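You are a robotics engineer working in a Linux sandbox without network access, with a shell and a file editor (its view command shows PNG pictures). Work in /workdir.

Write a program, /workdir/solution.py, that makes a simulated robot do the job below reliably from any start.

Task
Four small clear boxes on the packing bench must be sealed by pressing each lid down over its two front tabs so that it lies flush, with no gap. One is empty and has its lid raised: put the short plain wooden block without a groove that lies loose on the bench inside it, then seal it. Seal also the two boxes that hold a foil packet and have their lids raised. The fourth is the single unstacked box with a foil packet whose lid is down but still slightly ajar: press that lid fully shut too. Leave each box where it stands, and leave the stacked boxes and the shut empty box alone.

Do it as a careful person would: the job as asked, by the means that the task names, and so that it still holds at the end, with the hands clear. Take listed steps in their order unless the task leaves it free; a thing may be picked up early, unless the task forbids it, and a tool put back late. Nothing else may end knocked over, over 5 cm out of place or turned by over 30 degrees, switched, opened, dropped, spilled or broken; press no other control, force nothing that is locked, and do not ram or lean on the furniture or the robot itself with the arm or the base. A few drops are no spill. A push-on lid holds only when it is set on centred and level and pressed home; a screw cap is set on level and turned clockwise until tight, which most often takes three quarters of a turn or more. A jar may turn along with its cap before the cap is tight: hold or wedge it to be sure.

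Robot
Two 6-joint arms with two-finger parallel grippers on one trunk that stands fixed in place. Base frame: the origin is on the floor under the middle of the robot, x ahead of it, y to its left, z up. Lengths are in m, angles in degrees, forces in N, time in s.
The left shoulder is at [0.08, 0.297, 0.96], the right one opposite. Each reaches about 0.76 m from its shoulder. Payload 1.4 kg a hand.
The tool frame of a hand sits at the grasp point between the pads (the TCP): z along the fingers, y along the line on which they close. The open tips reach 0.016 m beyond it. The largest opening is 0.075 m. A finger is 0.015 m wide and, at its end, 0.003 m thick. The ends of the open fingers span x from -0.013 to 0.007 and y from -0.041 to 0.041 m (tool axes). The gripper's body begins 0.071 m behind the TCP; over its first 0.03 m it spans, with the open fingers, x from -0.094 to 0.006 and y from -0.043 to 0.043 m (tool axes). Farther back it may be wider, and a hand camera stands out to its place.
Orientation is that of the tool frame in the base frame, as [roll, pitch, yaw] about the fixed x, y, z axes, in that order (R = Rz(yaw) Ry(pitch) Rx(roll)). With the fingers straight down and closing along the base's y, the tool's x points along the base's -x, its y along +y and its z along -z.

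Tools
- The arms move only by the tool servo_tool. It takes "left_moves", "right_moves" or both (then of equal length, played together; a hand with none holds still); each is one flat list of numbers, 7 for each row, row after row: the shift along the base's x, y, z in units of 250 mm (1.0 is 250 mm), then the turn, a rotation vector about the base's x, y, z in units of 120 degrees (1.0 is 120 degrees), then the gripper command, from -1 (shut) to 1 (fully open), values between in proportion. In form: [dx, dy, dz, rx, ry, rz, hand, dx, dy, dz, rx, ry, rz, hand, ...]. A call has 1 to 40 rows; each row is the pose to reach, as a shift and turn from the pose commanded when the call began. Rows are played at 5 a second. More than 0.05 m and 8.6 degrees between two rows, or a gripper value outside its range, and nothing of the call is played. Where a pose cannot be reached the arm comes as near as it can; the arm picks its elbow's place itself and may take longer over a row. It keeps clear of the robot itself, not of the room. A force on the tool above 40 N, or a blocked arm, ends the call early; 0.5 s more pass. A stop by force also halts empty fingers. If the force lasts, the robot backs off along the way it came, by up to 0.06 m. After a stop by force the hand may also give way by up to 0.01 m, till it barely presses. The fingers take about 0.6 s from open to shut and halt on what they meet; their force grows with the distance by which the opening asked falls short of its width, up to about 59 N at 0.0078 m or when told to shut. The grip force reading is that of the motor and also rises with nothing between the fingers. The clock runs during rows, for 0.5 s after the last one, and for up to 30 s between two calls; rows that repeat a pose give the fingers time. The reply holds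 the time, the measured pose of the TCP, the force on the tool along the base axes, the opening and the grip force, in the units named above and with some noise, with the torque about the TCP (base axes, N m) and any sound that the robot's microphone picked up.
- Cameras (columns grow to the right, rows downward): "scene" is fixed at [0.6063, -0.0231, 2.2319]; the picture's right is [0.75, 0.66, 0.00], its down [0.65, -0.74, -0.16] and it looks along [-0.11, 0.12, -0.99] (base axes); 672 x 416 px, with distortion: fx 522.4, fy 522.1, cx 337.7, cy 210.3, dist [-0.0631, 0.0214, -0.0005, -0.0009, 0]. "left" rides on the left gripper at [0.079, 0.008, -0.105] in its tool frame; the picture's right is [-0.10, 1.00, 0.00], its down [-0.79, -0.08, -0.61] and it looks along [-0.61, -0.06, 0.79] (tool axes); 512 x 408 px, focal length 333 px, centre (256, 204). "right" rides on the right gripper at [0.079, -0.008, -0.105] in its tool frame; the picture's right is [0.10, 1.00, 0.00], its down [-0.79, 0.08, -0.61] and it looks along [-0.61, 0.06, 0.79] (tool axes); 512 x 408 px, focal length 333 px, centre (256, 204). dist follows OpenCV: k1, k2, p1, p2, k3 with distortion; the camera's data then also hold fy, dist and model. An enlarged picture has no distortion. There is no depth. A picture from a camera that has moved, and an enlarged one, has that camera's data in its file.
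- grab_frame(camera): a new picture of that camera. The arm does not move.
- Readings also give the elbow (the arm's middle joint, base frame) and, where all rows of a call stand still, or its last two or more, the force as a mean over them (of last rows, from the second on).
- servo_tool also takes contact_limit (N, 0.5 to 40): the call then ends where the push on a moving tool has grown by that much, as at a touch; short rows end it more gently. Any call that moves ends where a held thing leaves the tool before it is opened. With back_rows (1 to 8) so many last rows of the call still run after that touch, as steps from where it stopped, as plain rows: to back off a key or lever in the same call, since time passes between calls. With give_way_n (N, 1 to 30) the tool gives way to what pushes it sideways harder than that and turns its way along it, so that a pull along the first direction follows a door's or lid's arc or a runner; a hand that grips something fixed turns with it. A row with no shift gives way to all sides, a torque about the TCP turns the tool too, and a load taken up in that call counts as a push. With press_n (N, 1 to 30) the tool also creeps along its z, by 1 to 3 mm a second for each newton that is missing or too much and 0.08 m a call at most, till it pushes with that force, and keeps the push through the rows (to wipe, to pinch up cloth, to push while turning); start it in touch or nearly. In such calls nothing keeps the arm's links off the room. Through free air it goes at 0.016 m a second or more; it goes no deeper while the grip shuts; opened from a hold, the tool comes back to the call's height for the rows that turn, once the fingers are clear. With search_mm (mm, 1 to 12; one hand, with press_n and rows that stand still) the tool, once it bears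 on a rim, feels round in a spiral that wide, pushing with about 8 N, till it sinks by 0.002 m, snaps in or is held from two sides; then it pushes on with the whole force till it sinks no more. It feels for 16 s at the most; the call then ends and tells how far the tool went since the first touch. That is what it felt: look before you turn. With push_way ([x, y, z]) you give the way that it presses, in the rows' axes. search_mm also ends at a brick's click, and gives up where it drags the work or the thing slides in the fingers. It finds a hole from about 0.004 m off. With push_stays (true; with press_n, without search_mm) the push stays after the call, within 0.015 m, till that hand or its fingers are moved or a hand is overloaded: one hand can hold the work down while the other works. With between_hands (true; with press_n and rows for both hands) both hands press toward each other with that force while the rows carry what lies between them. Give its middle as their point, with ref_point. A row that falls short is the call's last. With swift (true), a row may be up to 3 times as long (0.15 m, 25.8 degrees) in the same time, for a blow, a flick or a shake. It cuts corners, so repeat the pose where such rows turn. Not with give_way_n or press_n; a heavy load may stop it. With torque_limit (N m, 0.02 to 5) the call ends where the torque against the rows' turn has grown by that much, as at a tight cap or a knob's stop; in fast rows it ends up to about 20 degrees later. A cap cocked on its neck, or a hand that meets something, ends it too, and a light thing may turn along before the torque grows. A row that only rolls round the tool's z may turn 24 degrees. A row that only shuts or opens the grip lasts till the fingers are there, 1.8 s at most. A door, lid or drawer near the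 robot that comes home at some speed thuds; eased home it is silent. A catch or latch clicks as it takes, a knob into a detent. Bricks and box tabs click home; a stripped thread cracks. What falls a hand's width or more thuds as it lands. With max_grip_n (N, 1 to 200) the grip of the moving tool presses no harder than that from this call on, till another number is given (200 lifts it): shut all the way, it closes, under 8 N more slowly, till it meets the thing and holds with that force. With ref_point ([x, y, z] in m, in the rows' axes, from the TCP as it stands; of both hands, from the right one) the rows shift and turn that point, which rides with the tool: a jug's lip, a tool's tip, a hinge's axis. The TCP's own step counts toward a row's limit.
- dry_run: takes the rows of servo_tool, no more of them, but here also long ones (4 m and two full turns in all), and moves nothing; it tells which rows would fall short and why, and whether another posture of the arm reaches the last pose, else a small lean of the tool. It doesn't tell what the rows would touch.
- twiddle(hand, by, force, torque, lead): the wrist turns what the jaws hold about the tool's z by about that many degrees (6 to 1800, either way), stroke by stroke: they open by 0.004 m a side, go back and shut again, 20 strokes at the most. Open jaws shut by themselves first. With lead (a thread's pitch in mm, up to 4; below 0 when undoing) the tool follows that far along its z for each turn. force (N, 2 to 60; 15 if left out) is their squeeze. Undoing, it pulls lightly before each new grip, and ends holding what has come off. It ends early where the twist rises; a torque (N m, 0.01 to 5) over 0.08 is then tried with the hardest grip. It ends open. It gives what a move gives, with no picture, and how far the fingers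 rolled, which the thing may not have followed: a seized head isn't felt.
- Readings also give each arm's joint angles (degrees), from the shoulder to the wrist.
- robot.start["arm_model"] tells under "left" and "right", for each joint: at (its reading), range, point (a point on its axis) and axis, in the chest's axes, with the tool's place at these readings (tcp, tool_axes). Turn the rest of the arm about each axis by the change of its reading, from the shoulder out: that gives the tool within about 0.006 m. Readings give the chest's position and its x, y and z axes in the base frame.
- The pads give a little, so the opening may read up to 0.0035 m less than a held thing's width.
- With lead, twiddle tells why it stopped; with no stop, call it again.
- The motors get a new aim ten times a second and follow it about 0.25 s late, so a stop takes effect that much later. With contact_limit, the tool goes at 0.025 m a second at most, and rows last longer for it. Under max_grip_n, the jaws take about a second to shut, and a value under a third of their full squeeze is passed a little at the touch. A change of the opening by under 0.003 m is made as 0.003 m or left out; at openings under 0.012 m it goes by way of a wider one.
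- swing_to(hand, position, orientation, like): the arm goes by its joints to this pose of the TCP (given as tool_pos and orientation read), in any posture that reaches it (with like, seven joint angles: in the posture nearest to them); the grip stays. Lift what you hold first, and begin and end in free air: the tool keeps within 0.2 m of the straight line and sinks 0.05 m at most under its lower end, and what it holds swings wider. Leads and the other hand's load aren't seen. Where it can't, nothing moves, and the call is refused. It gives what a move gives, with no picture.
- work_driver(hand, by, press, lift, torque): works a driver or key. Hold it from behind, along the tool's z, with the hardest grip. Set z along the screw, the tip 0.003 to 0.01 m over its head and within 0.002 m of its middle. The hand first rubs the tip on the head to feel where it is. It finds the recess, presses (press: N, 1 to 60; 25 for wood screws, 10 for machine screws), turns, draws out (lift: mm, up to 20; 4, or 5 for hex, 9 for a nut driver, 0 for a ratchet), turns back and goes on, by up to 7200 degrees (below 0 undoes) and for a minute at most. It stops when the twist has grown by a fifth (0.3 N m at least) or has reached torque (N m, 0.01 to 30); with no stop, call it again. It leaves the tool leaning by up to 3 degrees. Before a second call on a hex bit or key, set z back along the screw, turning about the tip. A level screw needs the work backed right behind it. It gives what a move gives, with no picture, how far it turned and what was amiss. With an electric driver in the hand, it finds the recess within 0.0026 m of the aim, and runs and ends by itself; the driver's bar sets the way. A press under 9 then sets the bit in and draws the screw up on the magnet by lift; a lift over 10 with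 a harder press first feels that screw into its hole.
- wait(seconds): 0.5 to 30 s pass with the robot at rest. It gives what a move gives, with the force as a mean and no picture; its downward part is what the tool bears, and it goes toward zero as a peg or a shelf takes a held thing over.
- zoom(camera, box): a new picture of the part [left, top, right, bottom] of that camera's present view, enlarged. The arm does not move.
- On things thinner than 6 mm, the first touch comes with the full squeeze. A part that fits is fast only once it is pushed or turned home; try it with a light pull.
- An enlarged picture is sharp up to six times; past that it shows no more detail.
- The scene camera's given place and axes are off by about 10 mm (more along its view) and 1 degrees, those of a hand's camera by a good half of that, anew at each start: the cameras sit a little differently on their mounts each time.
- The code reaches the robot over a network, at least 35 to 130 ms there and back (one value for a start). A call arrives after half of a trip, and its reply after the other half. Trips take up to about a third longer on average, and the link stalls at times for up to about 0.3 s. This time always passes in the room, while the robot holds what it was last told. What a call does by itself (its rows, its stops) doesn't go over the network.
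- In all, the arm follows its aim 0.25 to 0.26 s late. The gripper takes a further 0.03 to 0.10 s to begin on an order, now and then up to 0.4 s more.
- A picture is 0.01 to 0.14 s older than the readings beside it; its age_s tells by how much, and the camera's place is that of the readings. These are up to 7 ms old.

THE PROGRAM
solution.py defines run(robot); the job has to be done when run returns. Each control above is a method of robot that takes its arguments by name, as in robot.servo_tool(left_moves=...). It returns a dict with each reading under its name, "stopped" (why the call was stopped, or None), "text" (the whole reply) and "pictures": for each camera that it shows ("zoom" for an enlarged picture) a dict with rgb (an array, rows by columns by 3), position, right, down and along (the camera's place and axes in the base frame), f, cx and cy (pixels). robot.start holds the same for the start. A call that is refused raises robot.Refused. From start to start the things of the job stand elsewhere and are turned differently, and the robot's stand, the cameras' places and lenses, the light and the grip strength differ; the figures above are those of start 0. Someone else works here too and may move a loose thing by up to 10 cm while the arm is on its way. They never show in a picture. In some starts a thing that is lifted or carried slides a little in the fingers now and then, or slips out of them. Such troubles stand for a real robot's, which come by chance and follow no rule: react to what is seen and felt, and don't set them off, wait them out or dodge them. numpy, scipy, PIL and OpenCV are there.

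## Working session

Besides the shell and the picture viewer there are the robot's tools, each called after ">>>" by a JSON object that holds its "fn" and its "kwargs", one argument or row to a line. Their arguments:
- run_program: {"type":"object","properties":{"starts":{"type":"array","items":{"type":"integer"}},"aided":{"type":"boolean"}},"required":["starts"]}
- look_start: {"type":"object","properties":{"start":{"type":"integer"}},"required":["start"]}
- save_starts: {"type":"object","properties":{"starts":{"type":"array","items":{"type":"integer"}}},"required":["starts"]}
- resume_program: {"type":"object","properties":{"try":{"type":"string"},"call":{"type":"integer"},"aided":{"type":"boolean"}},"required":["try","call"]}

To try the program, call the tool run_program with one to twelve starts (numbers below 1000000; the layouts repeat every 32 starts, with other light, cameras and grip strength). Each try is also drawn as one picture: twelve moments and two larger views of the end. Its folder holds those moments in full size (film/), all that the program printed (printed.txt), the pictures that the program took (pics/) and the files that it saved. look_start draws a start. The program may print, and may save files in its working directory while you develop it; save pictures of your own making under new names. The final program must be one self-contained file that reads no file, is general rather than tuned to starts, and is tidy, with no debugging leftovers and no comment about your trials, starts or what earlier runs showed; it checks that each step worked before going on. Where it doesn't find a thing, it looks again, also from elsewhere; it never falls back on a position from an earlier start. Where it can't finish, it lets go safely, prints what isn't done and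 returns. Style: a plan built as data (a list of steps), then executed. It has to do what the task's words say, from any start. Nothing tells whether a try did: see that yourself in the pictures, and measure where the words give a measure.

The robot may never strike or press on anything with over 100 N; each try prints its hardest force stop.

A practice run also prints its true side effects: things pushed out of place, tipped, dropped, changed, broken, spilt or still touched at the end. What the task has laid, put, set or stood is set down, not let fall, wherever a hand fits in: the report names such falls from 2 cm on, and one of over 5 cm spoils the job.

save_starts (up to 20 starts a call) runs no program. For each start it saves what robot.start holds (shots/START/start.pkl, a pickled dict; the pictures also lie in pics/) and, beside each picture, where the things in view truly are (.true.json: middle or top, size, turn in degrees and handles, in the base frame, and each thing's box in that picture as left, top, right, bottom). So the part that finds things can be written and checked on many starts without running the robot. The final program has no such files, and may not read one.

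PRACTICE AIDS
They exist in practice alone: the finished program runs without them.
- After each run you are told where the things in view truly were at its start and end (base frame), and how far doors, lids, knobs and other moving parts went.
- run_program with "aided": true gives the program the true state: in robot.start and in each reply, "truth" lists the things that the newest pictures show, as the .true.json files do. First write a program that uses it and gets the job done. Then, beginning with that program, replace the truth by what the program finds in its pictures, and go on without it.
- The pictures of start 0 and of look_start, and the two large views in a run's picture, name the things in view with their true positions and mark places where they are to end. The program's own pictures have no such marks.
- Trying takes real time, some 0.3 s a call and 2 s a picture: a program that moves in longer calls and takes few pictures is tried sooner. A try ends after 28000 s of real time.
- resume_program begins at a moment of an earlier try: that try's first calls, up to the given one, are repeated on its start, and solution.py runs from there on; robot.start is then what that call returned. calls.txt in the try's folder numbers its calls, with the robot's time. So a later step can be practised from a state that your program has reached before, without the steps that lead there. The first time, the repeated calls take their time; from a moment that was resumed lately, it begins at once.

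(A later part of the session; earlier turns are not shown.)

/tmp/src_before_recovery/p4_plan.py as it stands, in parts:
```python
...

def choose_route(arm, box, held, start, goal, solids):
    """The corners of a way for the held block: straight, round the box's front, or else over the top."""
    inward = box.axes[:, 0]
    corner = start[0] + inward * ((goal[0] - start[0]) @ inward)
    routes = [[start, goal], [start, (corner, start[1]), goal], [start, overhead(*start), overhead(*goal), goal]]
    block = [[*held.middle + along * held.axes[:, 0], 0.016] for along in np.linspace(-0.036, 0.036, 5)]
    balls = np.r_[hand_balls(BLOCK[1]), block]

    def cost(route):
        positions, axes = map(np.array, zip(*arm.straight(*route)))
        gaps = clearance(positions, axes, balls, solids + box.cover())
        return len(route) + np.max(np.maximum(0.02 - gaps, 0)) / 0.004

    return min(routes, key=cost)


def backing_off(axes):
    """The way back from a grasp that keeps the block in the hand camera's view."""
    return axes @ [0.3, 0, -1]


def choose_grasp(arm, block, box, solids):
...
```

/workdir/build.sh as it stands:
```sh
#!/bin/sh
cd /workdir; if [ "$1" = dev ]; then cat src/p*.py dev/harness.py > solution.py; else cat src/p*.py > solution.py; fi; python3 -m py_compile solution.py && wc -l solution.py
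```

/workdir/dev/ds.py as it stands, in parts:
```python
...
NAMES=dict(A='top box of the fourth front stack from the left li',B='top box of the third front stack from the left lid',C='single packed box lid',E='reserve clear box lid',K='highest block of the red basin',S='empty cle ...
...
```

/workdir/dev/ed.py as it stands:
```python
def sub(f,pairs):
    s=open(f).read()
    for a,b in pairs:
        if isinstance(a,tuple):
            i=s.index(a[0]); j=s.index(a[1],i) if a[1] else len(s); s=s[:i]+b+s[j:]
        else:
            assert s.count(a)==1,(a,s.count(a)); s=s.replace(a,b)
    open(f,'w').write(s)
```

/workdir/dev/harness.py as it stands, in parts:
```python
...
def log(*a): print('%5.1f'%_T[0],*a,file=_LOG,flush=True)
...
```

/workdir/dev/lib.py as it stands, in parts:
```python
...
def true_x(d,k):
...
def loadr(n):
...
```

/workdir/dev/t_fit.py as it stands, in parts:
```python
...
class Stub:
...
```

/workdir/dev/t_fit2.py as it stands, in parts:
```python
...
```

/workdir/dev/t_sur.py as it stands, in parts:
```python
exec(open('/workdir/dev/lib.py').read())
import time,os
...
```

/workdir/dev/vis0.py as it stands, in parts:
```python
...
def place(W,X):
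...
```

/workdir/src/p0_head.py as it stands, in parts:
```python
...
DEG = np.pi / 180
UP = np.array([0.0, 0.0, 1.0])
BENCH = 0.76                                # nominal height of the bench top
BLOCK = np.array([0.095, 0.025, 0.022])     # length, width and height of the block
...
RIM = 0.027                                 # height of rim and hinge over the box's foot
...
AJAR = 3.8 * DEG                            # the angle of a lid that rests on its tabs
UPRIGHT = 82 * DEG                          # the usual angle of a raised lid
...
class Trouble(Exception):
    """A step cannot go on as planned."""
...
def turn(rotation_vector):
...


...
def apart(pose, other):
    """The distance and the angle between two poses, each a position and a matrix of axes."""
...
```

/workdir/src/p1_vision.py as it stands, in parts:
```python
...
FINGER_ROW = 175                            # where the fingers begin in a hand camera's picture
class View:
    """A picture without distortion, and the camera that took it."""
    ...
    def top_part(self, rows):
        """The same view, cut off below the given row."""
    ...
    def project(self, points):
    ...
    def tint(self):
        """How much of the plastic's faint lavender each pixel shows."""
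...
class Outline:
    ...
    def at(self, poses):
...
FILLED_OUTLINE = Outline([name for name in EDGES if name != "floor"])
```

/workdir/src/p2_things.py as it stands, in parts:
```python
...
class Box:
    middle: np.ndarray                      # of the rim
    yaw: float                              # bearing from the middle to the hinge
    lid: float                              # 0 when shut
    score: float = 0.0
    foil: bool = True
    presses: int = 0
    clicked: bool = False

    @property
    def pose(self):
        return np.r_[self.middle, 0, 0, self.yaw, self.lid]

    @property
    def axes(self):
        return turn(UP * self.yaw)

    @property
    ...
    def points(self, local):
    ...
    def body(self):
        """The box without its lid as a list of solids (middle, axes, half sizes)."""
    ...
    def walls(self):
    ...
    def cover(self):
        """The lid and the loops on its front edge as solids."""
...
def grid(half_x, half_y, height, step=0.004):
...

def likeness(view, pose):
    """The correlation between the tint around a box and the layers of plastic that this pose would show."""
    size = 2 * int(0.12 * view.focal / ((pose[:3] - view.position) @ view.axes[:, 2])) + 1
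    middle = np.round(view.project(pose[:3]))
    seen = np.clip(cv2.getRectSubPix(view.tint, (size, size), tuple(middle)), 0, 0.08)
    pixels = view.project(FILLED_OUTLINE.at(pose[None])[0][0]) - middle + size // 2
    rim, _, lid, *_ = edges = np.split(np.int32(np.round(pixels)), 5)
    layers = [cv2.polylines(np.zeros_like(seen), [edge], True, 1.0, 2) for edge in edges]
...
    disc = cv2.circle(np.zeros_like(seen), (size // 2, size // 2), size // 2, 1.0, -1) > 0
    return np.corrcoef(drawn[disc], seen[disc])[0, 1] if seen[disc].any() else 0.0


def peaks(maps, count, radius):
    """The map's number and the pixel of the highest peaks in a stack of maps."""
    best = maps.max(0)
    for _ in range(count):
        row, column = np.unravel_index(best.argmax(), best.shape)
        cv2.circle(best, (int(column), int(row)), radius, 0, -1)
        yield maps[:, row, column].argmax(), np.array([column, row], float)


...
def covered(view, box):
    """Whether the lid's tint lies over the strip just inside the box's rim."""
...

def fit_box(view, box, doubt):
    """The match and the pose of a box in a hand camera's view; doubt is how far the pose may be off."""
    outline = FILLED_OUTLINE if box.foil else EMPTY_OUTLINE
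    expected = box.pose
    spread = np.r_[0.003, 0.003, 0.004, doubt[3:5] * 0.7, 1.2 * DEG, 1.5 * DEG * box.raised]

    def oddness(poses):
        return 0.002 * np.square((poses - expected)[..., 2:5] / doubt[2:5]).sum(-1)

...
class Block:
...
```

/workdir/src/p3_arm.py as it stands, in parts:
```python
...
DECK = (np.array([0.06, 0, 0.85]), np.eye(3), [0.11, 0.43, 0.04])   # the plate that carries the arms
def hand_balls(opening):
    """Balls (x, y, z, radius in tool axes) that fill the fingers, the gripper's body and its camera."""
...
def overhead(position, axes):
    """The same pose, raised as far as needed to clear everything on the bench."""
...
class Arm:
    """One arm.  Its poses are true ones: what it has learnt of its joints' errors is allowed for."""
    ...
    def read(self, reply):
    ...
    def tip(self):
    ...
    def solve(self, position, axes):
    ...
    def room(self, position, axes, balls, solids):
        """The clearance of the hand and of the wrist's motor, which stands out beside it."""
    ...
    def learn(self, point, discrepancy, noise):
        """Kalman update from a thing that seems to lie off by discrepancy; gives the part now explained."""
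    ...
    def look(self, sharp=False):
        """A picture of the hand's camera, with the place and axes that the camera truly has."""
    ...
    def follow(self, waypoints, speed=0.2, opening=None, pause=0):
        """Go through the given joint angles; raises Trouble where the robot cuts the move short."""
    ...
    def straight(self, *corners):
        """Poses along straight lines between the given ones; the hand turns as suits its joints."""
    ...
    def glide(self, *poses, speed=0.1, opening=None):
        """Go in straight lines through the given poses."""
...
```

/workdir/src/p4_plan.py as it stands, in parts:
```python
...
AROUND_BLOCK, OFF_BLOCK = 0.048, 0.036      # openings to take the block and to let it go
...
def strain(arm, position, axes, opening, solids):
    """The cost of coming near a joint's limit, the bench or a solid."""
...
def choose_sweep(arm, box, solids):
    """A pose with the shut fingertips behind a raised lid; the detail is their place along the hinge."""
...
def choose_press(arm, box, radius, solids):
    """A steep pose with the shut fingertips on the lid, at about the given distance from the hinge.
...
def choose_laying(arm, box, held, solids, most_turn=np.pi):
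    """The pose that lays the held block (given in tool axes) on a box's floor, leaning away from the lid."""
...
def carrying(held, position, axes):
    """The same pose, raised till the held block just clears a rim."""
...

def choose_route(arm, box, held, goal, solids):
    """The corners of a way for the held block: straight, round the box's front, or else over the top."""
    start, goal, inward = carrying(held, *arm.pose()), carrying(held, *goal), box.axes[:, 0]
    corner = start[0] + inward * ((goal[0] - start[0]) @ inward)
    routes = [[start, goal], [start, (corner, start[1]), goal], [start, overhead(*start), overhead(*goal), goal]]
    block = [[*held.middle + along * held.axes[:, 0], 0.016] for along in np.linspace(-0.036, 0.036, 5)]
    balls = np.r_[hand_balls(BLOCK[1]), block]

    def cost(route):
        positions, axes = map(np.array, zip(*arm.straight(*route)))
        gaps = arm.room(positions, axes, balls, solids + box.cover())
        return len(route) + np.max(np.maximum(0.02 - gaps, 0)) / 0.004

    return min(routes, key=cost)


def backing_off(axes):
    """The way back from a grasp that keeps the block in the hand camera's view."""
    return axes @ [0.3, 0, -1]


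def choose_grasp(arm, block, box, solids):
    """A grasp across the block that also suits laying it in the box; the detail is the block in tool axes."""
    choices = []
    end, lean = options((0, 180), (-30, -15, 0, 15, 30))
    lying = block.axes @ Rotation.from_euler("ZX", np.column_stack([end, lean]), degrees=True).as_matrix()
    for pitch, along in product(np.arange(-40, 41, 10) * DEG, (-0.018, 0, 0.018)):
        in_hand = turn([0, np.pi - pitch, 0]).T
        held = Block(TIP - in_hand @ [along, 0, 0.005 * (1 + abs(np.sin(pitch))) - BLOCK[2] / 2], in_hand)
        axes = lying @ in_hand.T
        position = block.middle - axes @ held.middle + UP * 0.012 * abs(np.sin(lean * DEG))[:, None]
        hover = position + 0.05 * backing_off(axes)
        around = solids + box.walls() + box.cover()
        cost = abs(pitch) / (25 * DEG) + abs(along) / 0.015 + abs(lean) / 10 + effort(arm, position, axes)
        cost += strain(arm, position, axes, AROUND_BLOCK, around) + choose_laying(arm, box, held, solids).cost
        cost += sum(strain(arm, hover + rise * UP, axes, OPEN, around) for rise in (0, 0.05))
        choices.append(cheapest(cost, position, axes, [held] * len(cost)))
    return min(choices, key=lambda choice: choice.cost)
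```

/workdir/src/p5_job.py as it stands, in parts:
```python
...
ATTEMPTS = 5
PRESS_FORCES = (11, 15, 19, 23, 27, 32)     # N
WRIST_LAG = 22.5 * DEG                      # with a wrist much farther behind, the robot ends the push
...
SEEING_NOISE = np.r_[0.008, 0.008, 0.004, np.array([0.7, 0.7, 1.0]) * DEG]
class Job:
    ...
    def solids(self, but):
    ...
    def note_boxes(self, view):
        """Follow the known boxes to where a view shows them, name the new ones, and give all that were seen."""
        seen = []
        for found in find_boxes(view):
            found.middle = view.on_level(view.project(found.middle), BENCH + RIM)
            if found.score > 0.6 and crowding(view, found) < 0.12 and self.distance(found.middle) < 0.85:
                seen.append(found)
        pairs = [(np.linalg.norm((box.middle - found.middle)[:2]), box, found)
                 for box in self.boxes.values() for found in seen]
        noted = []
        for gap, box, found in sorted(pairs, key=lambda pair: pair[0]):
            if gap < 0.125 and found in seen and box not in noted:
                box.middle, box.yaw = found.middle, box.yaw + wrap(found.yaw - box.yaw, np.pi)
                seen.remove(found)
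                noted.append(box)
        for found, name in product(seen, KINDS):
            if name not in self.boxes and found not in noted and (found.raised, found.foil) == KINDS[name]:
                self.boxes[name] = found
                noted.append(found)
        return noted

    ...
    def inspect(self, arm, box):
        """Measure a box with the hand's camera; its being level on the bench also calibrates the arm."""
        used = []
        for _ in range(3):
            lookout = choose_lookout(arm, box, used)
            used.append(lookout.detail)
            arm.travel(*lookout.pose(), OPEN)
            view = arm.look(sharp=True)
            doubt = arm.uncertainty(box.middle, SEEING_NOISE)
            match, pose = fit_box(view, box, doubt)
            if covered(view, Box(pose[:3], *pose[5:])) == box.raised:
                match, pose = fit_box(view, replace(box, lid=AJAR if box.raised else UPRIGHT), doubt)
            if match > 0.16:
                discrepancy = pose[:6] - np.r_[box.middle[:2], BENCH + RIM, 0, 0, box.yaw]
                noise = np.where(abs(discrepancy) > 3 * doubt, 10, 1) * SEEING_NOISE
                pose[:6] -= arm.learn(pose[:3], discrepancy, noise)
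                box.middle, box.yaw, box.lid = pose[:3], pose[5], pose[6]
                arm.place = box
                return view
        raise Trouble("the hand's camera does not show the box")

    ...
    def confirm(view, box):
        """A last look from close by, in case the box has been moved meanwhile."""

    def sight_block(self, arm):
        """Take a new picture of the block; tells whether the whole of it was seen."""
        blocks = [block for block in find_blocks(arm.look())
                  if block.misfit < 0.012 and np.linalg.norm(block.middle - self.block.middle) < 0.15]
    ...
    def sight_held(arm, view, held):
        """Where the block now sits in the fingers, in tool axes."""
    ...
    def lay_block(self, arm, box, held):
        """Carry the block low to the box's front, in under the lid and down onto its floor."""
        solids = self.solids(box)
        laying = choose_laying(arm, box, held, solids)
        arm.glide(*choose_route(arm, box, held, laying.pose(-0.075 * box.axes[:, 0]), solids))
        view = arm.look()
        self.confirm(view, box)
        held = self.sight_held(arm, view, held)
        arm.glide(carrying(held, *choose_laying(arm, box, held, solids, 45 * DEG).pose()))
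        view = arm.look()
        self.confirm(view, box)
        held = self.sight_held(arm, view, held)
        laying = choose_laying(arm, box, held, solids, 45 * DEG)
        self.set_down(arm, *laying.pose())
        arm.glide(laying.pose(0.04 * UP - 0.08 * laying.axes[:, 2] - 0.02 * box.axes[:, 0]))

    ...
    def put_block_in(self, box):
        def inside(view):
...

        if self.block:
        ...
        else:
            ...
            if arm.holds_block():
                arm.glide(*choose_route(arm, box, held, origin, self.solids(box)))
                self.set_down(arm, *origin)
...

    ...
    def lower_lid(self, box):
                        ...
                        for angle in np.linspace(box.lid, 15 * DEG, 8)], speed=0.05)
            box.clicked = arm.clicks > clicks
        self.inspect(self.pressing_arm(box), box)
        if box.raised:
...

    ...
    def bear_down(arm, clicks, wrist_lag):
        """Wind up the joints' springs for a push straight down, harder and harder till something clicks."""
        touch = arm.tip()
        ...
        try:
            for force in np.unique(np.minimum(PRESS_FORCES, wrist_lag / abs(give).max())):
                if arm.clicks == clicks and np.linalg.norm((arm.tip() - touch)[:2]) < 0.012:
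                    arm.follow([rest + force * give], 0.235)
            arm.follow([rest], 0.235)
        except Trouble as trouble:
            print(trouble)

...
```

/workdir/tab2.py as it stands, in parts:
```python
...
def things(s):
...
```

View /workdir/pics/m0.png

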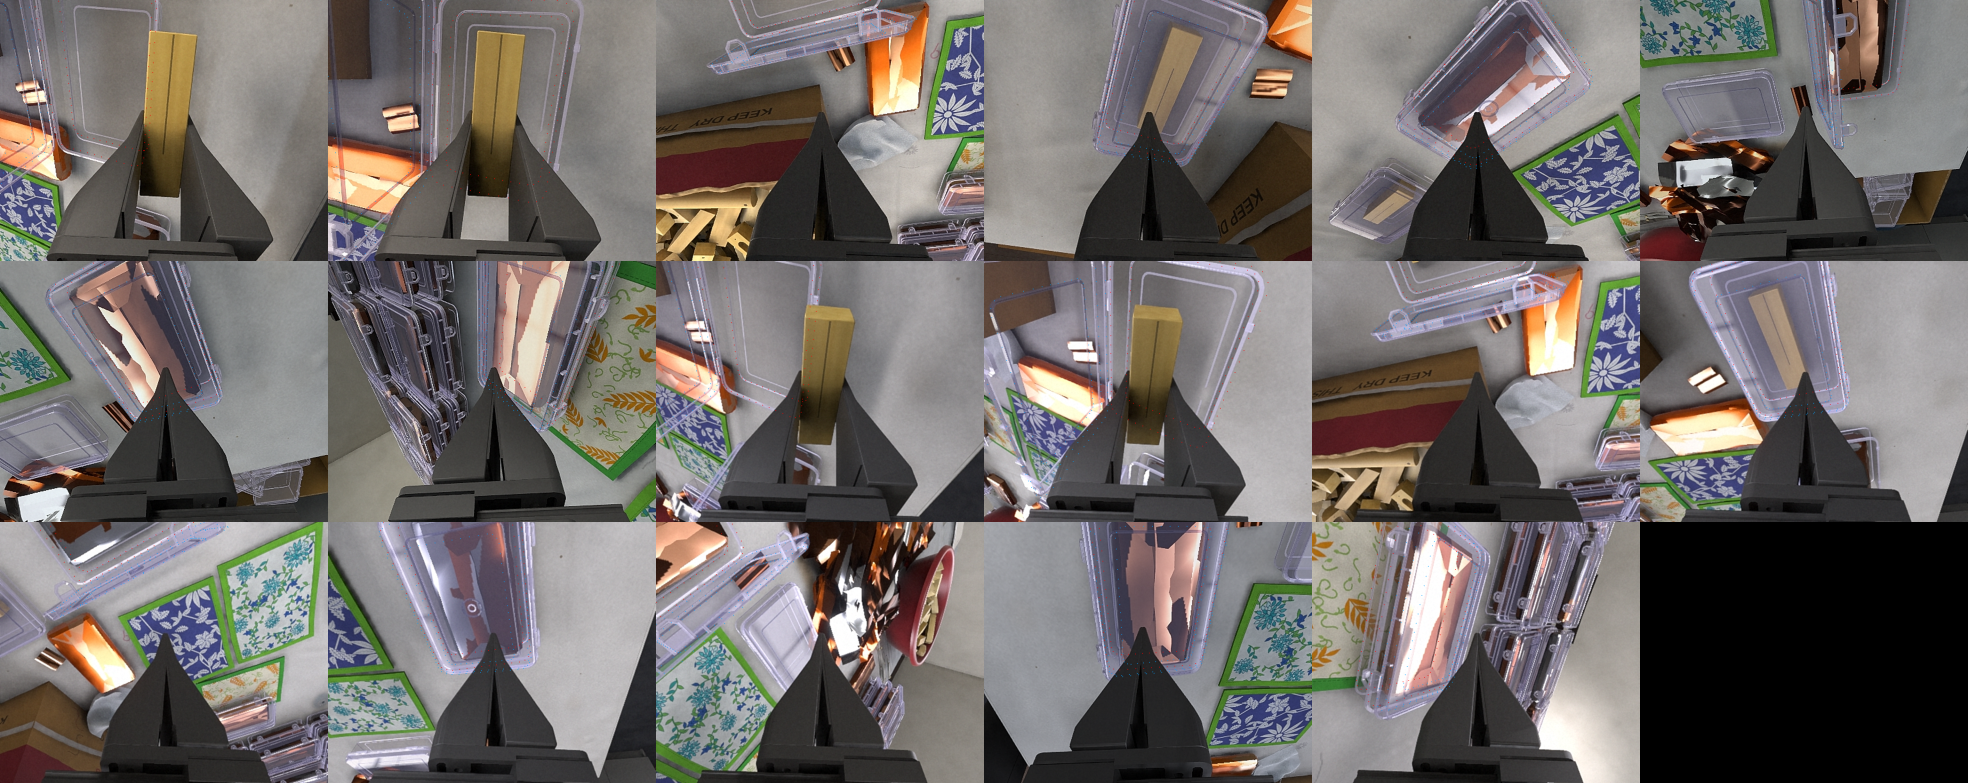

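```bash
cd /workdir && python3 - <<'E'
exec(open('dev/ed.py').read())
sub('src/p2_things.py',[(("def likeness(","def peaks("),'''def likeness(view, pose):
    """The correlation between the tint around a box and the layers of plastic that this pose would show."""
    pixels = view.project(FILLED_OUTLINE.at(pose[None])[0][0])
    border = 0.03 * view.focal / np.linalg.norm(pose[:3] - view.position)
    (left, top), (right, bottom) = np.int32(np.clip([pixels.min(0) - border, pixels.max(0) + border], 0, 9999))
    seen = np.clip(view.tint[top:bottom, left:right], 0, 0.08)
    if not seen.any():
        return 0.0
    rim, _, lid, *_ = edges = np.split(np.int32(np.round(pixels - [left, top])), 5)
    layers = [cv2.polylines(np.zeros_like(seen), [edge], True, 1.0, 1 + int(border / 15)) for edge in edges]
    layers += [cv2.fillConvexPoly(np.zeros_like(seen), face, weight) for face, weight in ((rim, 0.1), (lid, 1.0))]
    drawn = cv2.GaussianBlur(np.minimum(sum(layers), 2), (0, 0), 1.0)
    return np.corrcoef(drawn.ravel(), seen.ravel())[0, 1] if drawn.any() else 0.0


''')])
E
cat > dev/t_conf.py <<'E'
exec(open('/workdir/dev/lib.py').read())
def best(v,b):
    return max(likeness(v,b.pose+np.r_[dx,dy,0,0,0,0,0]) for dx,dy in product((-.006,-.003,0,.003,.006),repeat=2))
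for n in sys.argv[1:]:
    d=loadr(n); o=n
    for e in d['D']:
        if e['tag'].startswith('close'):
            v=View(e['pic']).top_part(FINGER_ROW); b=Box(**e['box'])
            o+=' | %s%s %2.0f %2.0f ['%(e['tag'][-1],'^' if b.raised else '_',100*likeness(v,b.pose),100*best(v,b))
            o+=' '.join('%2.0f'%(100*best(v,replace(b,middle=b.points(s)))) for s in ([.04,0,0],[-.04,0,0],[0,.04,0],[0,-.04,0]))+']'
    print(o)
E
python3 dev/t_conf.py 016_86 016_31 016_12 016_67; python3 dev/t_fit2.py 014_22 014_25 014_9 015_3 015_9 016_12 016_31 | sed "s/'//g"; python3 dev/t_sur.py | sed 's#/0\...##g; s/ y[-0-9]*//g'
```

```text
016_86 | E^ 68 76 [34 59 53 76] | E^ 46 67 [25 28 36 67] | E^ 77 78 [-15 -5 31 56] | E_ 73 74 [-22 14 71 31] | B_ 81 88 [33 43 53 58] | A^ 76 81 [-20 -4 67 71] | A_ 78 78 [ 4 18 47 69] | C_ 56 56 [-15 -32 31 48]
016_31 | E^ 60 66 [25 49 49 59] | E^ 53 59 [17 28 42 55] | E^ 62 77 [ 1 -6 28 55] | E_ 76 76 [-0  4 33 74] | B^ 47 50 [-4 -6 51 38] | B_ 78 88 [-6 31 54 87] | A^ 56 58 [23 -15 51 36] | A_ 74 79 [-9 23 81 47] | C_ 32 36 [22 -8 25 16]
016_12 | E^ 52 53 [ 9 41 49 45] | E^ 47 69 [25 20 40 63] | E^ 84 84 [-10 -22 81 75] | E_ 71 74 [ 0  7 74 33] | B^ 42 50 [-12 -17 32 55] | B_ 88 88 [30 40 61 59] | A^ 84 86 [-18 -12 76 76] | A_ 73 75 [-4 21 51 69]
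016_67 | E^ 69 75 [44 50 49 73] | E^ 53 53 [26 25 35 53] | E^ 76 79 [-8 -11 68 67] | E_ 73 76 [-2 18 71 35] | B^ 85 85 [-26 -16 76 66] | B_ 78 86 [17 31 51 73] | A^ 81 81 [-16 -15 73 69] | A_ 75 75 [-2 11 46 75] | C_ -1 12 [12 -34  9  7]
d0      3s  | S_e 0.86 c0.00 | A^f 0.74 c0.01 | C_f 0.73 c0.00 | E^e 0.73 c0.00 | B^f 0.72 c0.00
d3      3s  | E^e 0.93 c0.05 | S_e 0.93 c0.01 | B^f 0.91 c0.01 | C_f 0.84 c0.01 | A^f 0.82 c0.00
d9      3s  | E^e 0.85 c0.04 | ?_e 0.84 c0.01 | B^f 0.81 c0.01 | C_f 0.77 c0.02 | A^f 0.64 c0.00
d15     3s  | E^e 0.89 c0.01 | S_e 0.87 c0.00 | B^f 0.76 c0.00 | A^f 0.71 c0.01 | C_f 0.66 c0.00
d21     2s  | E^e 0.94 c0.02 | S_e 0.93 c0.01 | B^f 0.93 c0.00 | C_f 0.89 c0.00 | A^f 0.86 c0.02
d22     2s  | E^e 0.94 c0.00 | B^f 0.92 c0.00 | S_e 0.92 c0.00 | C_f 0.86 c0.00 | A^f 0.85 c0.02
012_4   3s  | S_e 0.91 c0.07 | E^e 0.86 c0.04 | B^f 0.84 c0.02 | C_f 0.79 c0.02 | A^f 0.67 c0.00
014_25  3s  | B^f 0.94 c0.01 | S_e 0.93 c0.01 | E^e 0.93 c0.04 | C_f 0.83 c0.00 | A^f 0.78 c0.00
016_12  3s  | S_e 0.93 c0.01 | E^e 0.92 c0.00 | B^f 0.90 c0.00 | A^f 0.89 c0.02 | C_f 0.84 c0.00
016_31  3s  | A^f 0.85 c0.02 | E^e 0.85 c0.04 | B^f 0.79 c0.02 | C_f 0.66 c0.00 | S_e 0.60 c0.47
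016_67  3s  | B^f 0.88 c0.01 | S_e 0.87 c0.24 | E^e 0.83 c0.04 | A^f 0.77 c0.00 | C_f 0.76 c0.08
016_86  2s  | E^e 0.94 c0.00 | B^f 0.92 c0.00 | S_e 0.89 c0.01 | C_f 0.88 c0.00 | A^f 0.85 c0.02Traceback (most recent call last):
  File "/workdir/dev/t_fit2.py", line 4, in <module>
    d=loadr(f); last=None
  File "<string>", line 4, in loadr
FileNotFoundError: [Errno 2] No such file or directory: '014_22'
```

```bash
cd /workdir && python3 - <<'E'
exec(open('dev/ed.py').read())
sub('src/p2_things.py',[("border = 0.03 *","border = 0.05 *"),("int(border / 15)","int(border / 35)"),
('''def fit_box(''','''def still_there(view, box):
    """Whether a view from close by bears out the box's place."""
    view = view.top_part(FINGER_ROW)
    return any(likeness(view, replace(box, middle=place).pose) > 0.3 for place in box.points(grid(0.006, 0.006, 0, 0.003)))


def fit_box(''')])
sub('src/p2_things.py',[("    clicked: bool = False\n","    clicked: bool = False\n    rechecked: bool = False\n")])
sub('src/p5_job.py',[('''has been moved meanwhile."""
''','''has been moved meanwhile."""
        if not box.rechecked and not still_there(view, box):
            box.rechecked = True
            raise Trouble("the box does not seem to be where it was")
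'''),
("PRESS_FORCES = (11, 15, 19, 23, 27, 32)     # N","PRESS_FORCES = (13, 18, 23, 28, 33)         # N"),
(("        try:\n            for force in np.unique","        except Trouble as trouble:\n            print(trouble)"),'''        try:
            for force in np.unique(np.minimum(PRESS_FORCES, wrist_lag / abs(give).max())):
                if arm.clicks == clicks and np.linalg.norm((arm.tip() - touch)[:2]) < 0.012:
                    arm.follow([rest + share * force * give for share in (0.5, 0.8, 1, 1, 1, 0)], 0.235)
'''),
('''for a push straight down, harder and harder till something clicks."""''','''for short pushes straight down, ever harder till something clicks."""'''),
])
E
python3 dev/t_conf.py 016_86 016_31 016_12 016_67; python3 dev/t_fit2.py data/r{014_22,014_25,014_9,015_3,015_9,016_12,016_31}.pkl | sed "s/'//g"; python3 dev/t_sur.py | sed 's#/0\...##g; s/ y[-0-9]*//g; s/ c0.0.//g'
```

```text
016_86 | E^ 69 77 [36 60 55 77] | E^ 49 66 [24 28 39 66] | E^ 64 68 [-13 -5 30 56] | E_ 75 77 [-10 26 73 39] | B_ 83 89 [36 48 57 61] | A^ 67 72 [-15 -17 62 63] | A_ 80 80 [11 29 53 71] | C_ 37 38 [-13 -23 24 29]
016_31 | E^ 61 68 [25 51 51 61] | E^ 53 60 [17 30 41 53] | E^ 53 67 [-2 -6 27 48] | E_ 79 79 [ 9 18 41 76] | B^ 45 48 [ 0 -6 40 35] | B_ 80 88 [ 5 43 61 88] | A^ 57 58 [24 -13 52 39] | A_ 78 83 [-10 32 79 55] | C_ 25 28 [23 -19 22 10]
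016_12 | E^ 54 55 [13 42 51 47] | E^ 48 66 [26 20 42 61] | E^ 82 83 [-5 -22 79 74] | E_ 75 77 [10 19 76 41] | B^ 33 40 [-10 -16 30 46] | B_ 90 90 [34 46 64 62] | A^ 77 78 [-13 -14 72 69] | A_ 76 78 [ 4 31 56 71]
016_67 | E^ 70 76 [45 52 52 74] | E^ 53 54 [24 26 33 52] | E^ 73 79 [-6 -10 67 70] | E_ 77 79 [ 6 28 73 42] | B^ 71 71 [-21 -12 72 53] | B_ 78 84 [25 41 56 75] | A^ 72 72 [-13 -22 66 62] | A_ 79 79 [ 7 18 53 77] | C_ -10  1 [ 5 -35  2 -2]
(E, 85) 0.30 lid 84 z0; (E, 127) 0.31 lid 125 z0; (B, 80) 0.25 lid 79 z3; (B, 4) 0.24 lid 4 z1; (A, 80) 0.32 lid 80 z0; (A, 4) 0.31 lid 4 z-0; (C, 4) 0.26 lid 4 z9; 1.0s
(E, 85) 0.41 lid 85 z6; (E, 4) 0.28 lid 4 z0; (B, 76) 0.33 lid 75 z4; (B, 4) 0.24 lid 4 z4; (A, 80) 0.30 lid 80 z3; (A, 4) 0.25 lid 4 z-2; (C, 4) 0.21 lid 4 z11; 1.0s
(E, 85) 0.37 lid 84 z-2; (E, 4) 0.26 lid 4 z0; (B, 80) 0.38 lid 79 z3; (B, 4) 0.33 lid 4 z1; (A, 80) 0.31 lid 79 z4; (A, 4) 0.33 lid 4 z3; (C, 4) 0.23 lid 4 z9; 1.0s
(C, 4) 0.26 lid 4 z-1; 1.0s
(C, 4) 0.24 lid 4 z-5; 1.0s
(E, 85) 0.44 lid 85 z-2; (E, 4) 0.30 lid 4 z-1; (B, 80) 0.38 lid 80 z1; (B, 4) 0.30 lid 4 z1; (A, 80) 0.36 lid 79 z0; (A, 4) 0.29 lid 4 z-0; 1.9s
(E, 85) 0.41 lid 84 z-1; (E, 4) 0.34 lid 4 z0; (B, 80) 0.39 lid 80 z2; (B, 4) 0.27 lid 4 z2; (A, 80) 0.34 lid 80 z5; (A, 4) 0.08 lid 79 z-26; (C, 4) 0.31 lid 4 z9; 1.1s
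d0      3s  | S_e 0.83 | E^e 0.65 | A^f 0.61 | C_f 0.61 | B^f 0.59
d3      3s  | E^e 0.93 | S_e 0.92 | B^f 0.92 | C_f 0.86 | A^f 0.84
d9      3s  | ?_e 0.81 | E^e 0.79 | C_f 0.68 | B^f 0.66 | A^f 0.53
d15     3s  | S_e 0.83 | E^e 0.81 | B^f 0.63 | A^f 0.60 | C_f 0.51
d21     3s  | E^e 0.94 | B^f 0.94 | S_e 0.94 | C_f 0.91 | A^f 0.87
d22     3s  | E^e 0.95 | B^f 0.93 | S_e 0.92 | C_f 0.88 | A^f 0.87
012_4   3s  | S_e 0.86 | E^e 0.80 | B^f 0.72 | C_f 0.69 | A^f 0.55
014_25  3s  | B^f 0.94 | E^e 0.93 | S_e 0.92 | C_f 0.85 | A^f 0.80
016_12  3s  | E^e 0.92 | S_e 0.92 | B^f 0.91 | C_f 0.87 | A^f 0.86
016_31  3s  | E^e 0.78 | A^f 0.74 | B^f 0.67 | S_e 0.58 c0.47 | C_f 0.51
016_67  3s  | B^f 0.89 | S_e 0.88 c0.24 | E^e 0.85 | A^f 0.79 | C_f 0.79 | ?_f 0.31
016_86  3s  | E^e 0.95 | B^f 0.93 | S_e 0.90 | C_f 0.90 | A^f 0.87
```

```bash
cd /workdir && cat > dev/t_plan.py <<'E'
import sys,time,os; sys.path.insert(0,'/workdir/dev'); sys.path.insert(0,'/workdir'); os.chdir('/workdir')
from lib import *
from tab2 import things
from t_fit import Stub
def world(s):
    d=dict(TT=things(s)); B={}
    for k in 'EABC': x=true_x(d,k); B[k]=Box(x[:3],x[5],x[6])
    t=d['TT'][NAMES['K']]; return B,Block(np.array(t['centre']),turn(UP*t['yaw']*DEG))
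def sol(B,k): return [DECK]+[x for j,b in B.items() if j!=k for x in b.body()+b.cover()]
def tl(c): return np.arccos(-c.axes[2,2].clip(-1,1))/DEG
if __name__=='__main__':
  for s in range(32):
    r=Stub(s); arms=[Arm(r,k) for k in ('left','right')]; B,K=world(s); t=time.time(); E=B['E']
    a,g=min(((a,choose_grasp(a,K,E,sol(B,'E'))) for a in arms),key=lambda x:x[1].cost); a.joints=a.solve(g.position,g.axes); l=choose_laying(a,E,g.detail,sol(B,'E'))
    rt=choose_route(a,E,g.detail,l.pose(-.075*E.axes[:,0]),sol(B,'E')); P,R=map(np.array,zip(*a.straight(*rt)))
    o='%2d %s gr c%.1f t%.0f g%.0f rt%d g%.0f turn%.0f lay c%.1f t%.0f g%.0f'%(s,a.side[0],g.cost,tl(g),1000*a.room(g.position,g.axes,hand_balls(AROUND_BLOCK),sol(B,'')),len(rt),1000*a.room(P,R,hand_balls(.025),sol(B,'')).min(),apart(g.pose(),l.pose())[1]/DEG,l.cost,tl(l),1000*a.room(l.position,l.axes,hand_balls(OFF_BLOCK),sol(B,'E')+E.walls()+E.cover()))
    for k in 'EABC':
        o+=' |'+k
        if k!='C':
            a,c=min(((a,choose_sweep(a,B[k],sol(B,k))) for a in arms),key=lambda x:x[1].cost); o+=' %s c%.0f t%.0f'%(a.side[0],c.cost,tl(c)); B[k].lid=3.8*DEG
        a,c=min(((a,choose_press(a,B[k],.074,sol(B,k))) for a in arms),key=lambda x:x[1].cost); o+=' p%s%.0f'%(a.side[0],tl(c))
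    print(o,'c%.1f'%c.cost,flush=True)
E
python3 dev/t_plan.py
```

```text
 0 r gr c3.8 t0 g109 rt2 g30 turn179 lay c2.0 t35 g10 |E l c5 t56 pr30 |A l c1 t0 pl0 |B l c2 t10 pl0 |C pl38 c4.7
 1 l gr c2.7 t20 g49 rt2 g31 turn55 lay c1.1 t28 g11 |E l c3 t35 pl24 |A l c1 t0 pl0 |B l c2 t0 pl0 |C pl49 c5.8
 2 r gr c3.6 t15 g60 rt2 g32 turn43 lay c1.1 t25 g10 |E l c7 t52 pr19 |A l c2 t0 pl0 |B l c2 t5 pr2 |C pl49 c5.8
 3 r gr c2.2 t10 g22 rt2 g32 turn39 lay c1.3 t18 g9 |E r c2 t0 pr0 |A l c2 t0 pl0 |B l c2 t0 pl0 |C pl61 c7.1
 4 r gr c1.7 t0 g51 rt2 g31 turn68 lay c1.0 t20 g11 |E l c4 t50 pr5 |A l c2 t0 pl0 |B l c2 t5 pl0 |C pl36 c4.4
 5 r gr c3.5 t15 g27 rt2 g31 turn39 lay c0.9 t20 g11 |E r c2 t0 pr0 |A l c2 t0 pl0 |B l c2 t0 pr0 |C pl51 c5.9
 6 r gr c3.1 t10 g18 rt2 g29 turn29 lay c1.1 t18 g9 |E r c2 t0 pr0 |A l c1 t0 pl0 |B l c2 t0 pl0 |C pl59 c6.7
 7 r gr c3.3 t15 g14 rt2 g31 turn45 lay c1.0 t20 g11 |E r c2 t0 pr0 |A l c2 t0 pl0 |B r c2 t0 pr0 |C pl59 c6.7
 8 r gr c2.1 t0 g59 rt2 g31 turn169 lay c1.5 t25 g13 |E r c7 t52 pr17 |A l c1 t0 pl0 |B l c2 t15 pr0 |C pl47 c5.6
 9 r gr c1.6 t0 g27 rt2 g27 turn45 lay c0.9 t20 g11 |E r c2 t0 pr0 |A r c5 t56 pl27 |B r c2 t10 pr2 |C pr47 c5.9
10 r gr c1.8 t0 g62 rt2 g31 turn36 lay c0.9 t20 g11 |E r c4 t38 pr10 |A l c2 t0 pl0 |B l c2 t5 pr0 |C pl38 c4.6
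11 r gr c1.9 t0 g82 rt2 g32 turn26 lay c1.0 t25 g13 |E r c4 t42 pr10 |A l c2 t0 pl0 |B l c2 t10 pr0 |C pl40 c4.7
12 r gr c3.1 t10 g8 rt2 g32 turn52 lay c1.2 t18 g9 |E r c2 t0 pr0 |A l c2 t0 pl0 |B l c2 t0 pl0 |C pl49 c5.8
13 r gr c2.0 t0 g42 rt2 g31 turn53 lay c0.9 t20 g11 |E r c4 t35 pr6 |A l c1 t0 pl0 |B l c2 t10 pr0 |C pl40 c4.7
14 r gr c3.5 t15 g33 rt2 g31 turn39 lay c0.9 t20 g11 |E r c2 t0 pr0 |A l c2 t0 pl0 |B l c2 t0 pl0 |C pl43 c5.4
15 r gr c2.1 t0 g46 rt2 g31 turn36 lay c1.2 t30 g12 |E l c8 t56 pr25 |A l c1 t0 pl0 |B l c2 t15 pr4 |C pl49 c5.8
16 r gr c1.9 t0 g22 rt2 g31 turn21 lay c0.8 t20 g11 |E r c2 t0 pr0 |A l c2 t0 pl0 |B l c2 t0 pl0 |C pl43 c5.1
17 r gr c4.0 t18 g9 rt2 g9 turn154 lay c1.2 t22 g11 |E r c2 t0 pr0 |A l c1 t0 pl0 |B l c2 t0 pl0 |C pl47 c5.5
18 r gr c2.0 t0 g35 rt2 g31 turn20 lay c0.9 t20 g11 |E r c6 t40 pr17 |A l c1 t0 pl0 |B l c2 t10 pr0 |C pl53 c6.1
19 r gr c2.0 t0 g10 rt2 g31 turn32 lay c0.9 t20 g11 |E r c3 t35 pr4 |A l c1 t0 pl0 |B l c2 t10 pr0 |C pl36 c4.4
20 r gr c2.7 t10 g72 rt2 g30 turn94 lay c1.7 t36 g10 |E l c3 t30 pr25 |A l c1 t0 pl0 |B l c2 t0 pl0 |C pl47 c5.7
21 r gr c6.5 t10 g2 rt2 g32 turn91 lay c1.3 t18 g9 |E r c2 t0 pr0 |A l c2 t0 pl0 |B r c2 t0 pr0 |C pr59 c6.8
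22 l gr c10.1 t40 g2 rt2 g20 turn57 lay c2.4 t42 g7 |E r c2 t0 pr0 |A l c2 t0 pl0 |B l c1 t0 pl0 |C pl47 c5.4
23 r gr c1.6 t0 g17 rt2 g31 turn86 lay c1.0 t20 g11 |E r c2 t0 pr0 |A l c2 t0 pl0 |B l c2 t0 pl0 |C pl51 c6.1
24 l gr c3.4 t15 g10 rt2 g-11 turn43 lay c0.9 t20 g11 |E r c2 t0 pl0 |A l c2 t0 pl0 |B l c1 t0 pl0 |C pl49 c5.8
25 r gr c12.2 t10 g-3 rt2 g8 turn93 lay c1.2 t22 g11 |E r c2 t0 pr0 |A l c1 t0 pl0 |B l c2 t0 pl0 |C pl45 c5.4
26 r gr c1.8 t0 g97 rt2 g32 turn27 lay c1.1 t25 g13 |E l c4 t47 pr12 |A l c2 t0 pl0 |B l c2 t5 pr0 |C pl34 c4.3
27 r gr c3.5 t15 g28 rt2 g31 turn36 lay c0.9 t20 g11 |E r c2 t0 pr0 |A l c1 t0 pl0 |B l c2 t0 pr0 |C pl57 c6.6
28 l gr c6.1 t31 g13 rt2 g20 turn60 lay c1.3 t31 g12 |E r c2 t0 pr0 |A l c2 t0 pl0 |B l c1 t0 pl0 |C pl47 c5.7
29 r gr c3.6 t15 g10 rt2 g-7 turn35 lay c0.9 t20 g11 |E r c2 t0 pr0 |A l c1 t0 pl0 |B l c2 t0 pr0 |C pl47 c5.5
30 r gr c2.2 t0 g58 rt2 g31 turn162 lay c1.5 t30 g12 |E l c5 t60 pr22 |A l c1 t0 pl0 |B l c2 t5 pl0 |C pl47 c5.6
31 l gr c1.6 t0 g41 rt2 g-17 turn63 lay c1.2 t25 g13 |E r c2 t0 pr0 |A l c3 t33 pl4 |B r c2 t5 pr0 |C pr49 c5.8
```

```bash
cd /workdir && python3 - <<'E'
exec(open('dev/ed.py').read())
sub('src/p2_things.py',[("border = 0.05 *","border = 0.03 *"),("int(border / 35)","int(border / 20)"),
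("    return np.corrcoef(drawn.ravel(), seen.ravel())[0, 1] if drawn.any() else 0.0\n",
"""    near = cv2.distanceTransform(np.uint8(drawn == 0), cv2.DIST_L2, 3) < border
    return np.corrcoef(drawn[near], seen[near])[0, 1] if seen[near].any() else 0.0
"""),
("    if not seen.any():\n","    if not seen.size:\n")])
sub('src/p4_plan.py',[(("def choose_route(","def backing_off("),'''def choose_route(arm, box, held, start, goal, solids):
    """The corners of a way for the held block into a box: straight, round its front, or else over the top."""
    start, goal, inward = carrying(held, *start), carrying(held, *goal), box.axes[:, 0]
    routes = [(0, [start, goal])]
    for ahead in (0.04, 0.08):
        front = goal[0] - ahead * inward, goal[1]
        corner = start[0] + inward * ((front[0] - start[0]) @ inward), start[1]
        routes += [(1, [start, front, goal]), (2, [start, corner, front, goal]),
                   (12, [start, overhead(*start), overhead(*front), front, goal])]
    block = [[*held.middle + along * held.axes[:, 0], 0.016] for along in np.linspace(-0.036, 0.036, 5)]
    balls = np.r_[hand_balls(BLOCK[1]), block]

    def tightness(corners):
        positions, axes = map(np.array, zip(*arm.straight(*corners)))
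        gaps = arm.room(positions, axes, balls, solids + box.walls() + box.cover())
        return np.square(np.maximum(0.015 - gaps, 0) / 0.008).sum()

    return min(routes, key=lambda route: route[0] + tightness(route[1]))[1]


'''),
("        cost += strain(arm, position, axes, AROUND_BLOCK, around) + choose_laying(arm, box, held, solids).cost\n",
"""        cost += strain(arm, position, axes, AROUND_BLOCK, around) + choose_laying(arm, box, held, solids).cost
        cost += strain(arm, position + 0.04 * UP, axes, BLOCK[1], around)
""")])
sub('src/p5_job.py',[(("        laying = choose_laying(arm, box, held, solids)\n","        laying = choose_laying(arm, box, held, solids, 45"),
'''        arm.glide(carrying(held, *arm.pose()))
        held = self.sight_held(arm, arm.look(), held)
        arm.glide(*choose_route(arm, box, held, arm.pose(), choose_laying(arm, box, held, solids).pose(), solids))
        view = arm.look()
        self.confirm(view, box)
        held = self.sight_held(arm, view, held)
'''),
("Carry the block low to the box's front, in under the lid and down onto its floor.","Carry the block low to the box, in under the lid and down onto its floor."),
("choose_route(arm, box, held, origin, self.solids(box)))","choose_route(arm, box, held, origin, arm.pose(), self.solids(box))[::-1])"),
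(("            match, pose = fit_box(view, box, doubt)\n","        raise Trouble(\"the hand's camera does not"),
'''            for guess in (box, replace(box, lid=AJAR if box.raised else UPRIGHT)):
                match, pose = fit_box(view, guess, doubt)
                if match > 0.16 and covered(view, Box(pose[:3], *pose[5:])) != guess.raised:
                    discrepancy = pose[:6] - np.r_[box.middle[:2], BENCH + RIM, 0, 0, box.yaw]
                    noise = np.where(abs(discrepancy) > 3 * doubt, 10, 1) * SEEING_NOISE
                    pose[:6] -= arm.learn(pose[:3], discrepancy, noise)
                    box.middle, box.yaw, box.lid = pose[:3], pose[5], pose[6]
                    arm.place = box
                    return view
'''),
("            box.clicked = arm.clicks > clicks\n","            box.lid, box.clicked = AJAR, arm.clicks > clicks\n"),
])
sub('dev/t_plan.py',[("choose_route(a,E,g.detail,l.pose(-.075*E.axes[:,0]),sol(B,'E'))","choose_route(a,E,g.detail,g.pose(),l.pose(),sol(B,'E'))"),
("    for k in 'EABC':\n        o+=' |'+k","    S=dict(deck=[DECK],Ew=E.walls(),El=E.cover(),Bb=B['B'].body(),Bl=B['B'].cover()); W=lambda p,R,op:min(S,key=lambda k:np.min(a.room(p,R,hand_balls(op),S[k])))\n    o+=' '+' '.join([W(g.position,g.axes,AROUND_BLOCK),W(P,R,.025),W(l.position,l.axes,OFF_BLOCK)])\n    for k in 'EABC'*(len(sys.argv)>1):\n        o+=' |'+k"),("print(o,'c%.1f'%c.cost,","print(o,")])
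E
(python3 dev/t_conf.py 016_86 016_31 016_12 016_67 | sed 's/\[[^]]*\]//g';  python3 dev/t_sur.py | sed 's#/0\...##g; s/ y[-0-9]*//g; s/ c0.0.//g') > /tmp/o1 & python3 dev/t_plan.py; wait; cat /tmp/o1
```

```text
 0 r gr c3.8 t0 g109 rt3 g17 turn179 lay c2.0 t35 g10 Ew Ew Ew
 1 l gr c2.7 t20 g49 rt2 g15 turn55 lay c1.1 t28 g11 Bb El El
 2 r gr c3.6 t15 g60 rt2 g19 turn43 lay c1.1 t25 g10 Ew Ew Ew
 3 r gr c2.2 t10 g22 rt2 g15 turn39 lay c1.3 t18 g9 deck El Ew
 4 r gr c1.7 t0 g51 rt2 g16 turn68 lay c1.0 t20 g11 Ew El El
 5 r gr c3.5 t15 g27 rt2 g16 turn39 lay c0.9 t20 g11 El El El
 6 r gr c3.1 t10 g18 rt2 g15 turn29 lay c1.1 t18 g9 deck El Ew
 7 r gr c3.3 t15 g14 rt2 g16 turn45 lay c1.0 t20 g11 deck El El
 8 r gr c2.1 t0 g59 rt3 g15 turn169 lay c1.5 t25 g13 Ew El El
 9 r gr c1.6 t0 g27 rt2 g16 turn45 lay c0.9 t20 g11 deck El El
10 r gr c1.8 t0 g62 rt2 g16 turn36 lay c0.9 t20 g11 Ew El El
11 r gr c1.9 t0 g82 rt2 g15 turn26 lay c1.0 t25 g13 Ew El El
12 r gr c3.1 t10 g8 rt2 g15 turn52 lay c1.2 t18 g9 deck El Ew
13 r gr c2.0 t0 g42 rt2 g16 turn53 lay c0.9 t20 g11 Ew El El
14 r gr c3.5 t15 g33 rt2 g16 turn39 lay c0.9 t20 g11 deck El El
15 r gr c2.1 t0 g46 rt2 g18 turn36 lay c1.2 t30 g12 Bb Ew Ew
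16 r gr c1.9 t0 g22 rt2 g16 turn21 lay c0.8 t20 g11 Ew El El
17 r gr c4.0 t18 g9 rt2 g12 turn154 lay c1.2 t22 g11 deck El El
18 r gr c2.0 t0 g35 rt2 g16 turn20 lay c0.9 t20 g11 Ew El El
19 r gr c2.0 t0 g10 rt2 g16 turn32 lay c0.9 t20 g11 Ew El El
20 r gr c2.7 t10 g72 rt2 g18 turn94 lay c1.7 t36 g10 Ew Ew Ew
21 r gr c6.5 t10 g2 rt2 g12 turn91 lay c1.3 t18 g9 deck El Ew
22 l gr c10.1 t40 g2 rt2 g12 turn57 lay c2.4 t42 g7 deck El Bb
23 r gr c1.6 t0 g17 rt2 g16 turn86 lay c1.0 t20 g11 deck El El
24 l gr c3.4 t15 g10 rt2 g16 turn43 lay c0.9 t20 g11 Bb El El
25 r gr c12.2 t10 g-3 rt3 g10 turn93 lay c1.2 t22 g11 deck El El
26 r gr c1.8 t0 g97 rt2 g15 turn27 lay c1.1 t25 g13 Ew El El
27 r gr c3.5 t15 g28 rt2 g16 turn36 lay c0.9 t20 g11 Bl El El
28 l gr c6.1 t31 g13 rt2 g18 turn60 lay c1.3 t31 g12 deck Ew Ew
29 r gr c3.6 t15 g10 rt2 g16 turn35 lay c0.9 t20 g11 Ew El El
30 r gr c2.2 t0 g58 rt3 g18 turn162 lay c1.5 t30 g12 Bb Ew Ew
31 l gr c1.6 t0 g41 rt2 g15 turn63 lay c1.2 t25 g13 Bb El El
016_86 | E^ 68 76  | E^ 45 64  | E^ 72 72  | E_ 70 72  | B_ 77 85  | A^ 71 79  | A_ 75 75  | C_ 53 54 
016_31 | E^ 60 66  | E^ 52 59  | E^ 53 68  | E_ 73 74  | B^ 64 66  | B_ 76 87  | A^ 56 58  | A_ 73 78  | C_ 31 35 
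016_12 | E^ 52 53  | E^ 47 66  | E^ 81 82  | E_ 69 72  | B^ 59 67  | B_ 86 86  | A^ 82 83  | A_ 70 72 
016_67 | E^ 69 75  | E^ 52 52  | E^ 70 77  | E_ 70 73  | B^ 85 85  | B_ 77 86  | A^ 80 80  | A_ 74 74  | C_  1 14 
d0      3s  | B^f 0.92 | S_e 0.91 | A^f 0.88 | C_f 0.78 | E^e 0.76
d3      3s  | E^e 0.93 | S_e 0.92 | B^f 0.91 | C_f 0.84 | A^f 0.82
d9      3s  | B^f 0.91 | ?_e 0.90 | E^e 0.89 | A^f 0.77 | C_f 0.76
d15     3s  | E^e 0.93 | S_e 0.92 | B^f 0.89 | A^f 0.89 | C_f 0.74
d21     3s  | E^e 0.94 | S_e 0.93 | B^f 0.93 | C_f 0.89 | A^f 0.85
d22     3s  | E^e 0.94 | B^f 0.92 | S_e 0.92 | C_f 0.85 | A^f 0.85
012_4   3s  | S_e 0.96 | B^f 0.93 | E^e 0.91 | C_f 0.82 | A^f 0.81
014_25  3s  | B^f 0.93 | S_e 0.93 | E^e 0.93 | C_f 0.82 | A^f 0.78
016_12  3s  | S_e 0.93 | E^e 0.91 | B^f 0.90 | A^f 0.88 | C_f 0.84
016_31  3s  | B^f 0.92 | E^e 0.92 | A^f 0.91 | C_f 0.74 | S_e 0.62 c0.47
016_67  3s  | B^f 0.88 | S_e 0.87 c0.24 | E^e 0.83 | A^f 0.77 | C_f 0.75
016_86  3s  | E^e 0.94 | B^f 0.92 | S_e 0.89 | C_f 0.87 | A^f 0.85 | ?^e 0.24
```

```bash
cd /workdir && sed -i 's/found.score > 0.6/found.score > 0.55/' src/p5_job.py && ./build.sh dev && cat > dev/sum.sh <<'E'
#!/bin/sh
# summary of run $1
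cd /workdir; for d in runs/$1_start*; do s=${d##*start}; cp $d/data.pkl data/r$1_$s.pkl; echo "== $s"; grep "TEXT\|MOVED [A-E]\|STOP s\|could not\|NOT DONE\|refit None" $d/log.txt | cut -c1-170; grep "MOVED K" $d/log.txt | awk '{printf "%s:%s ",$1,$NF}'; echo; grep " fit " $d/log.txt | awk '{printf "%s %s(%s) ",$3,$6,$5}'; echo;  grep LID $d/log.txt | awk '{printf "%s:%s ",$3,$NF}'; echo "pushes $(grep -c push $d/log.txt)"; done
E
chmod +x dev/sum.sh
```

```text
1394 solution.py
```

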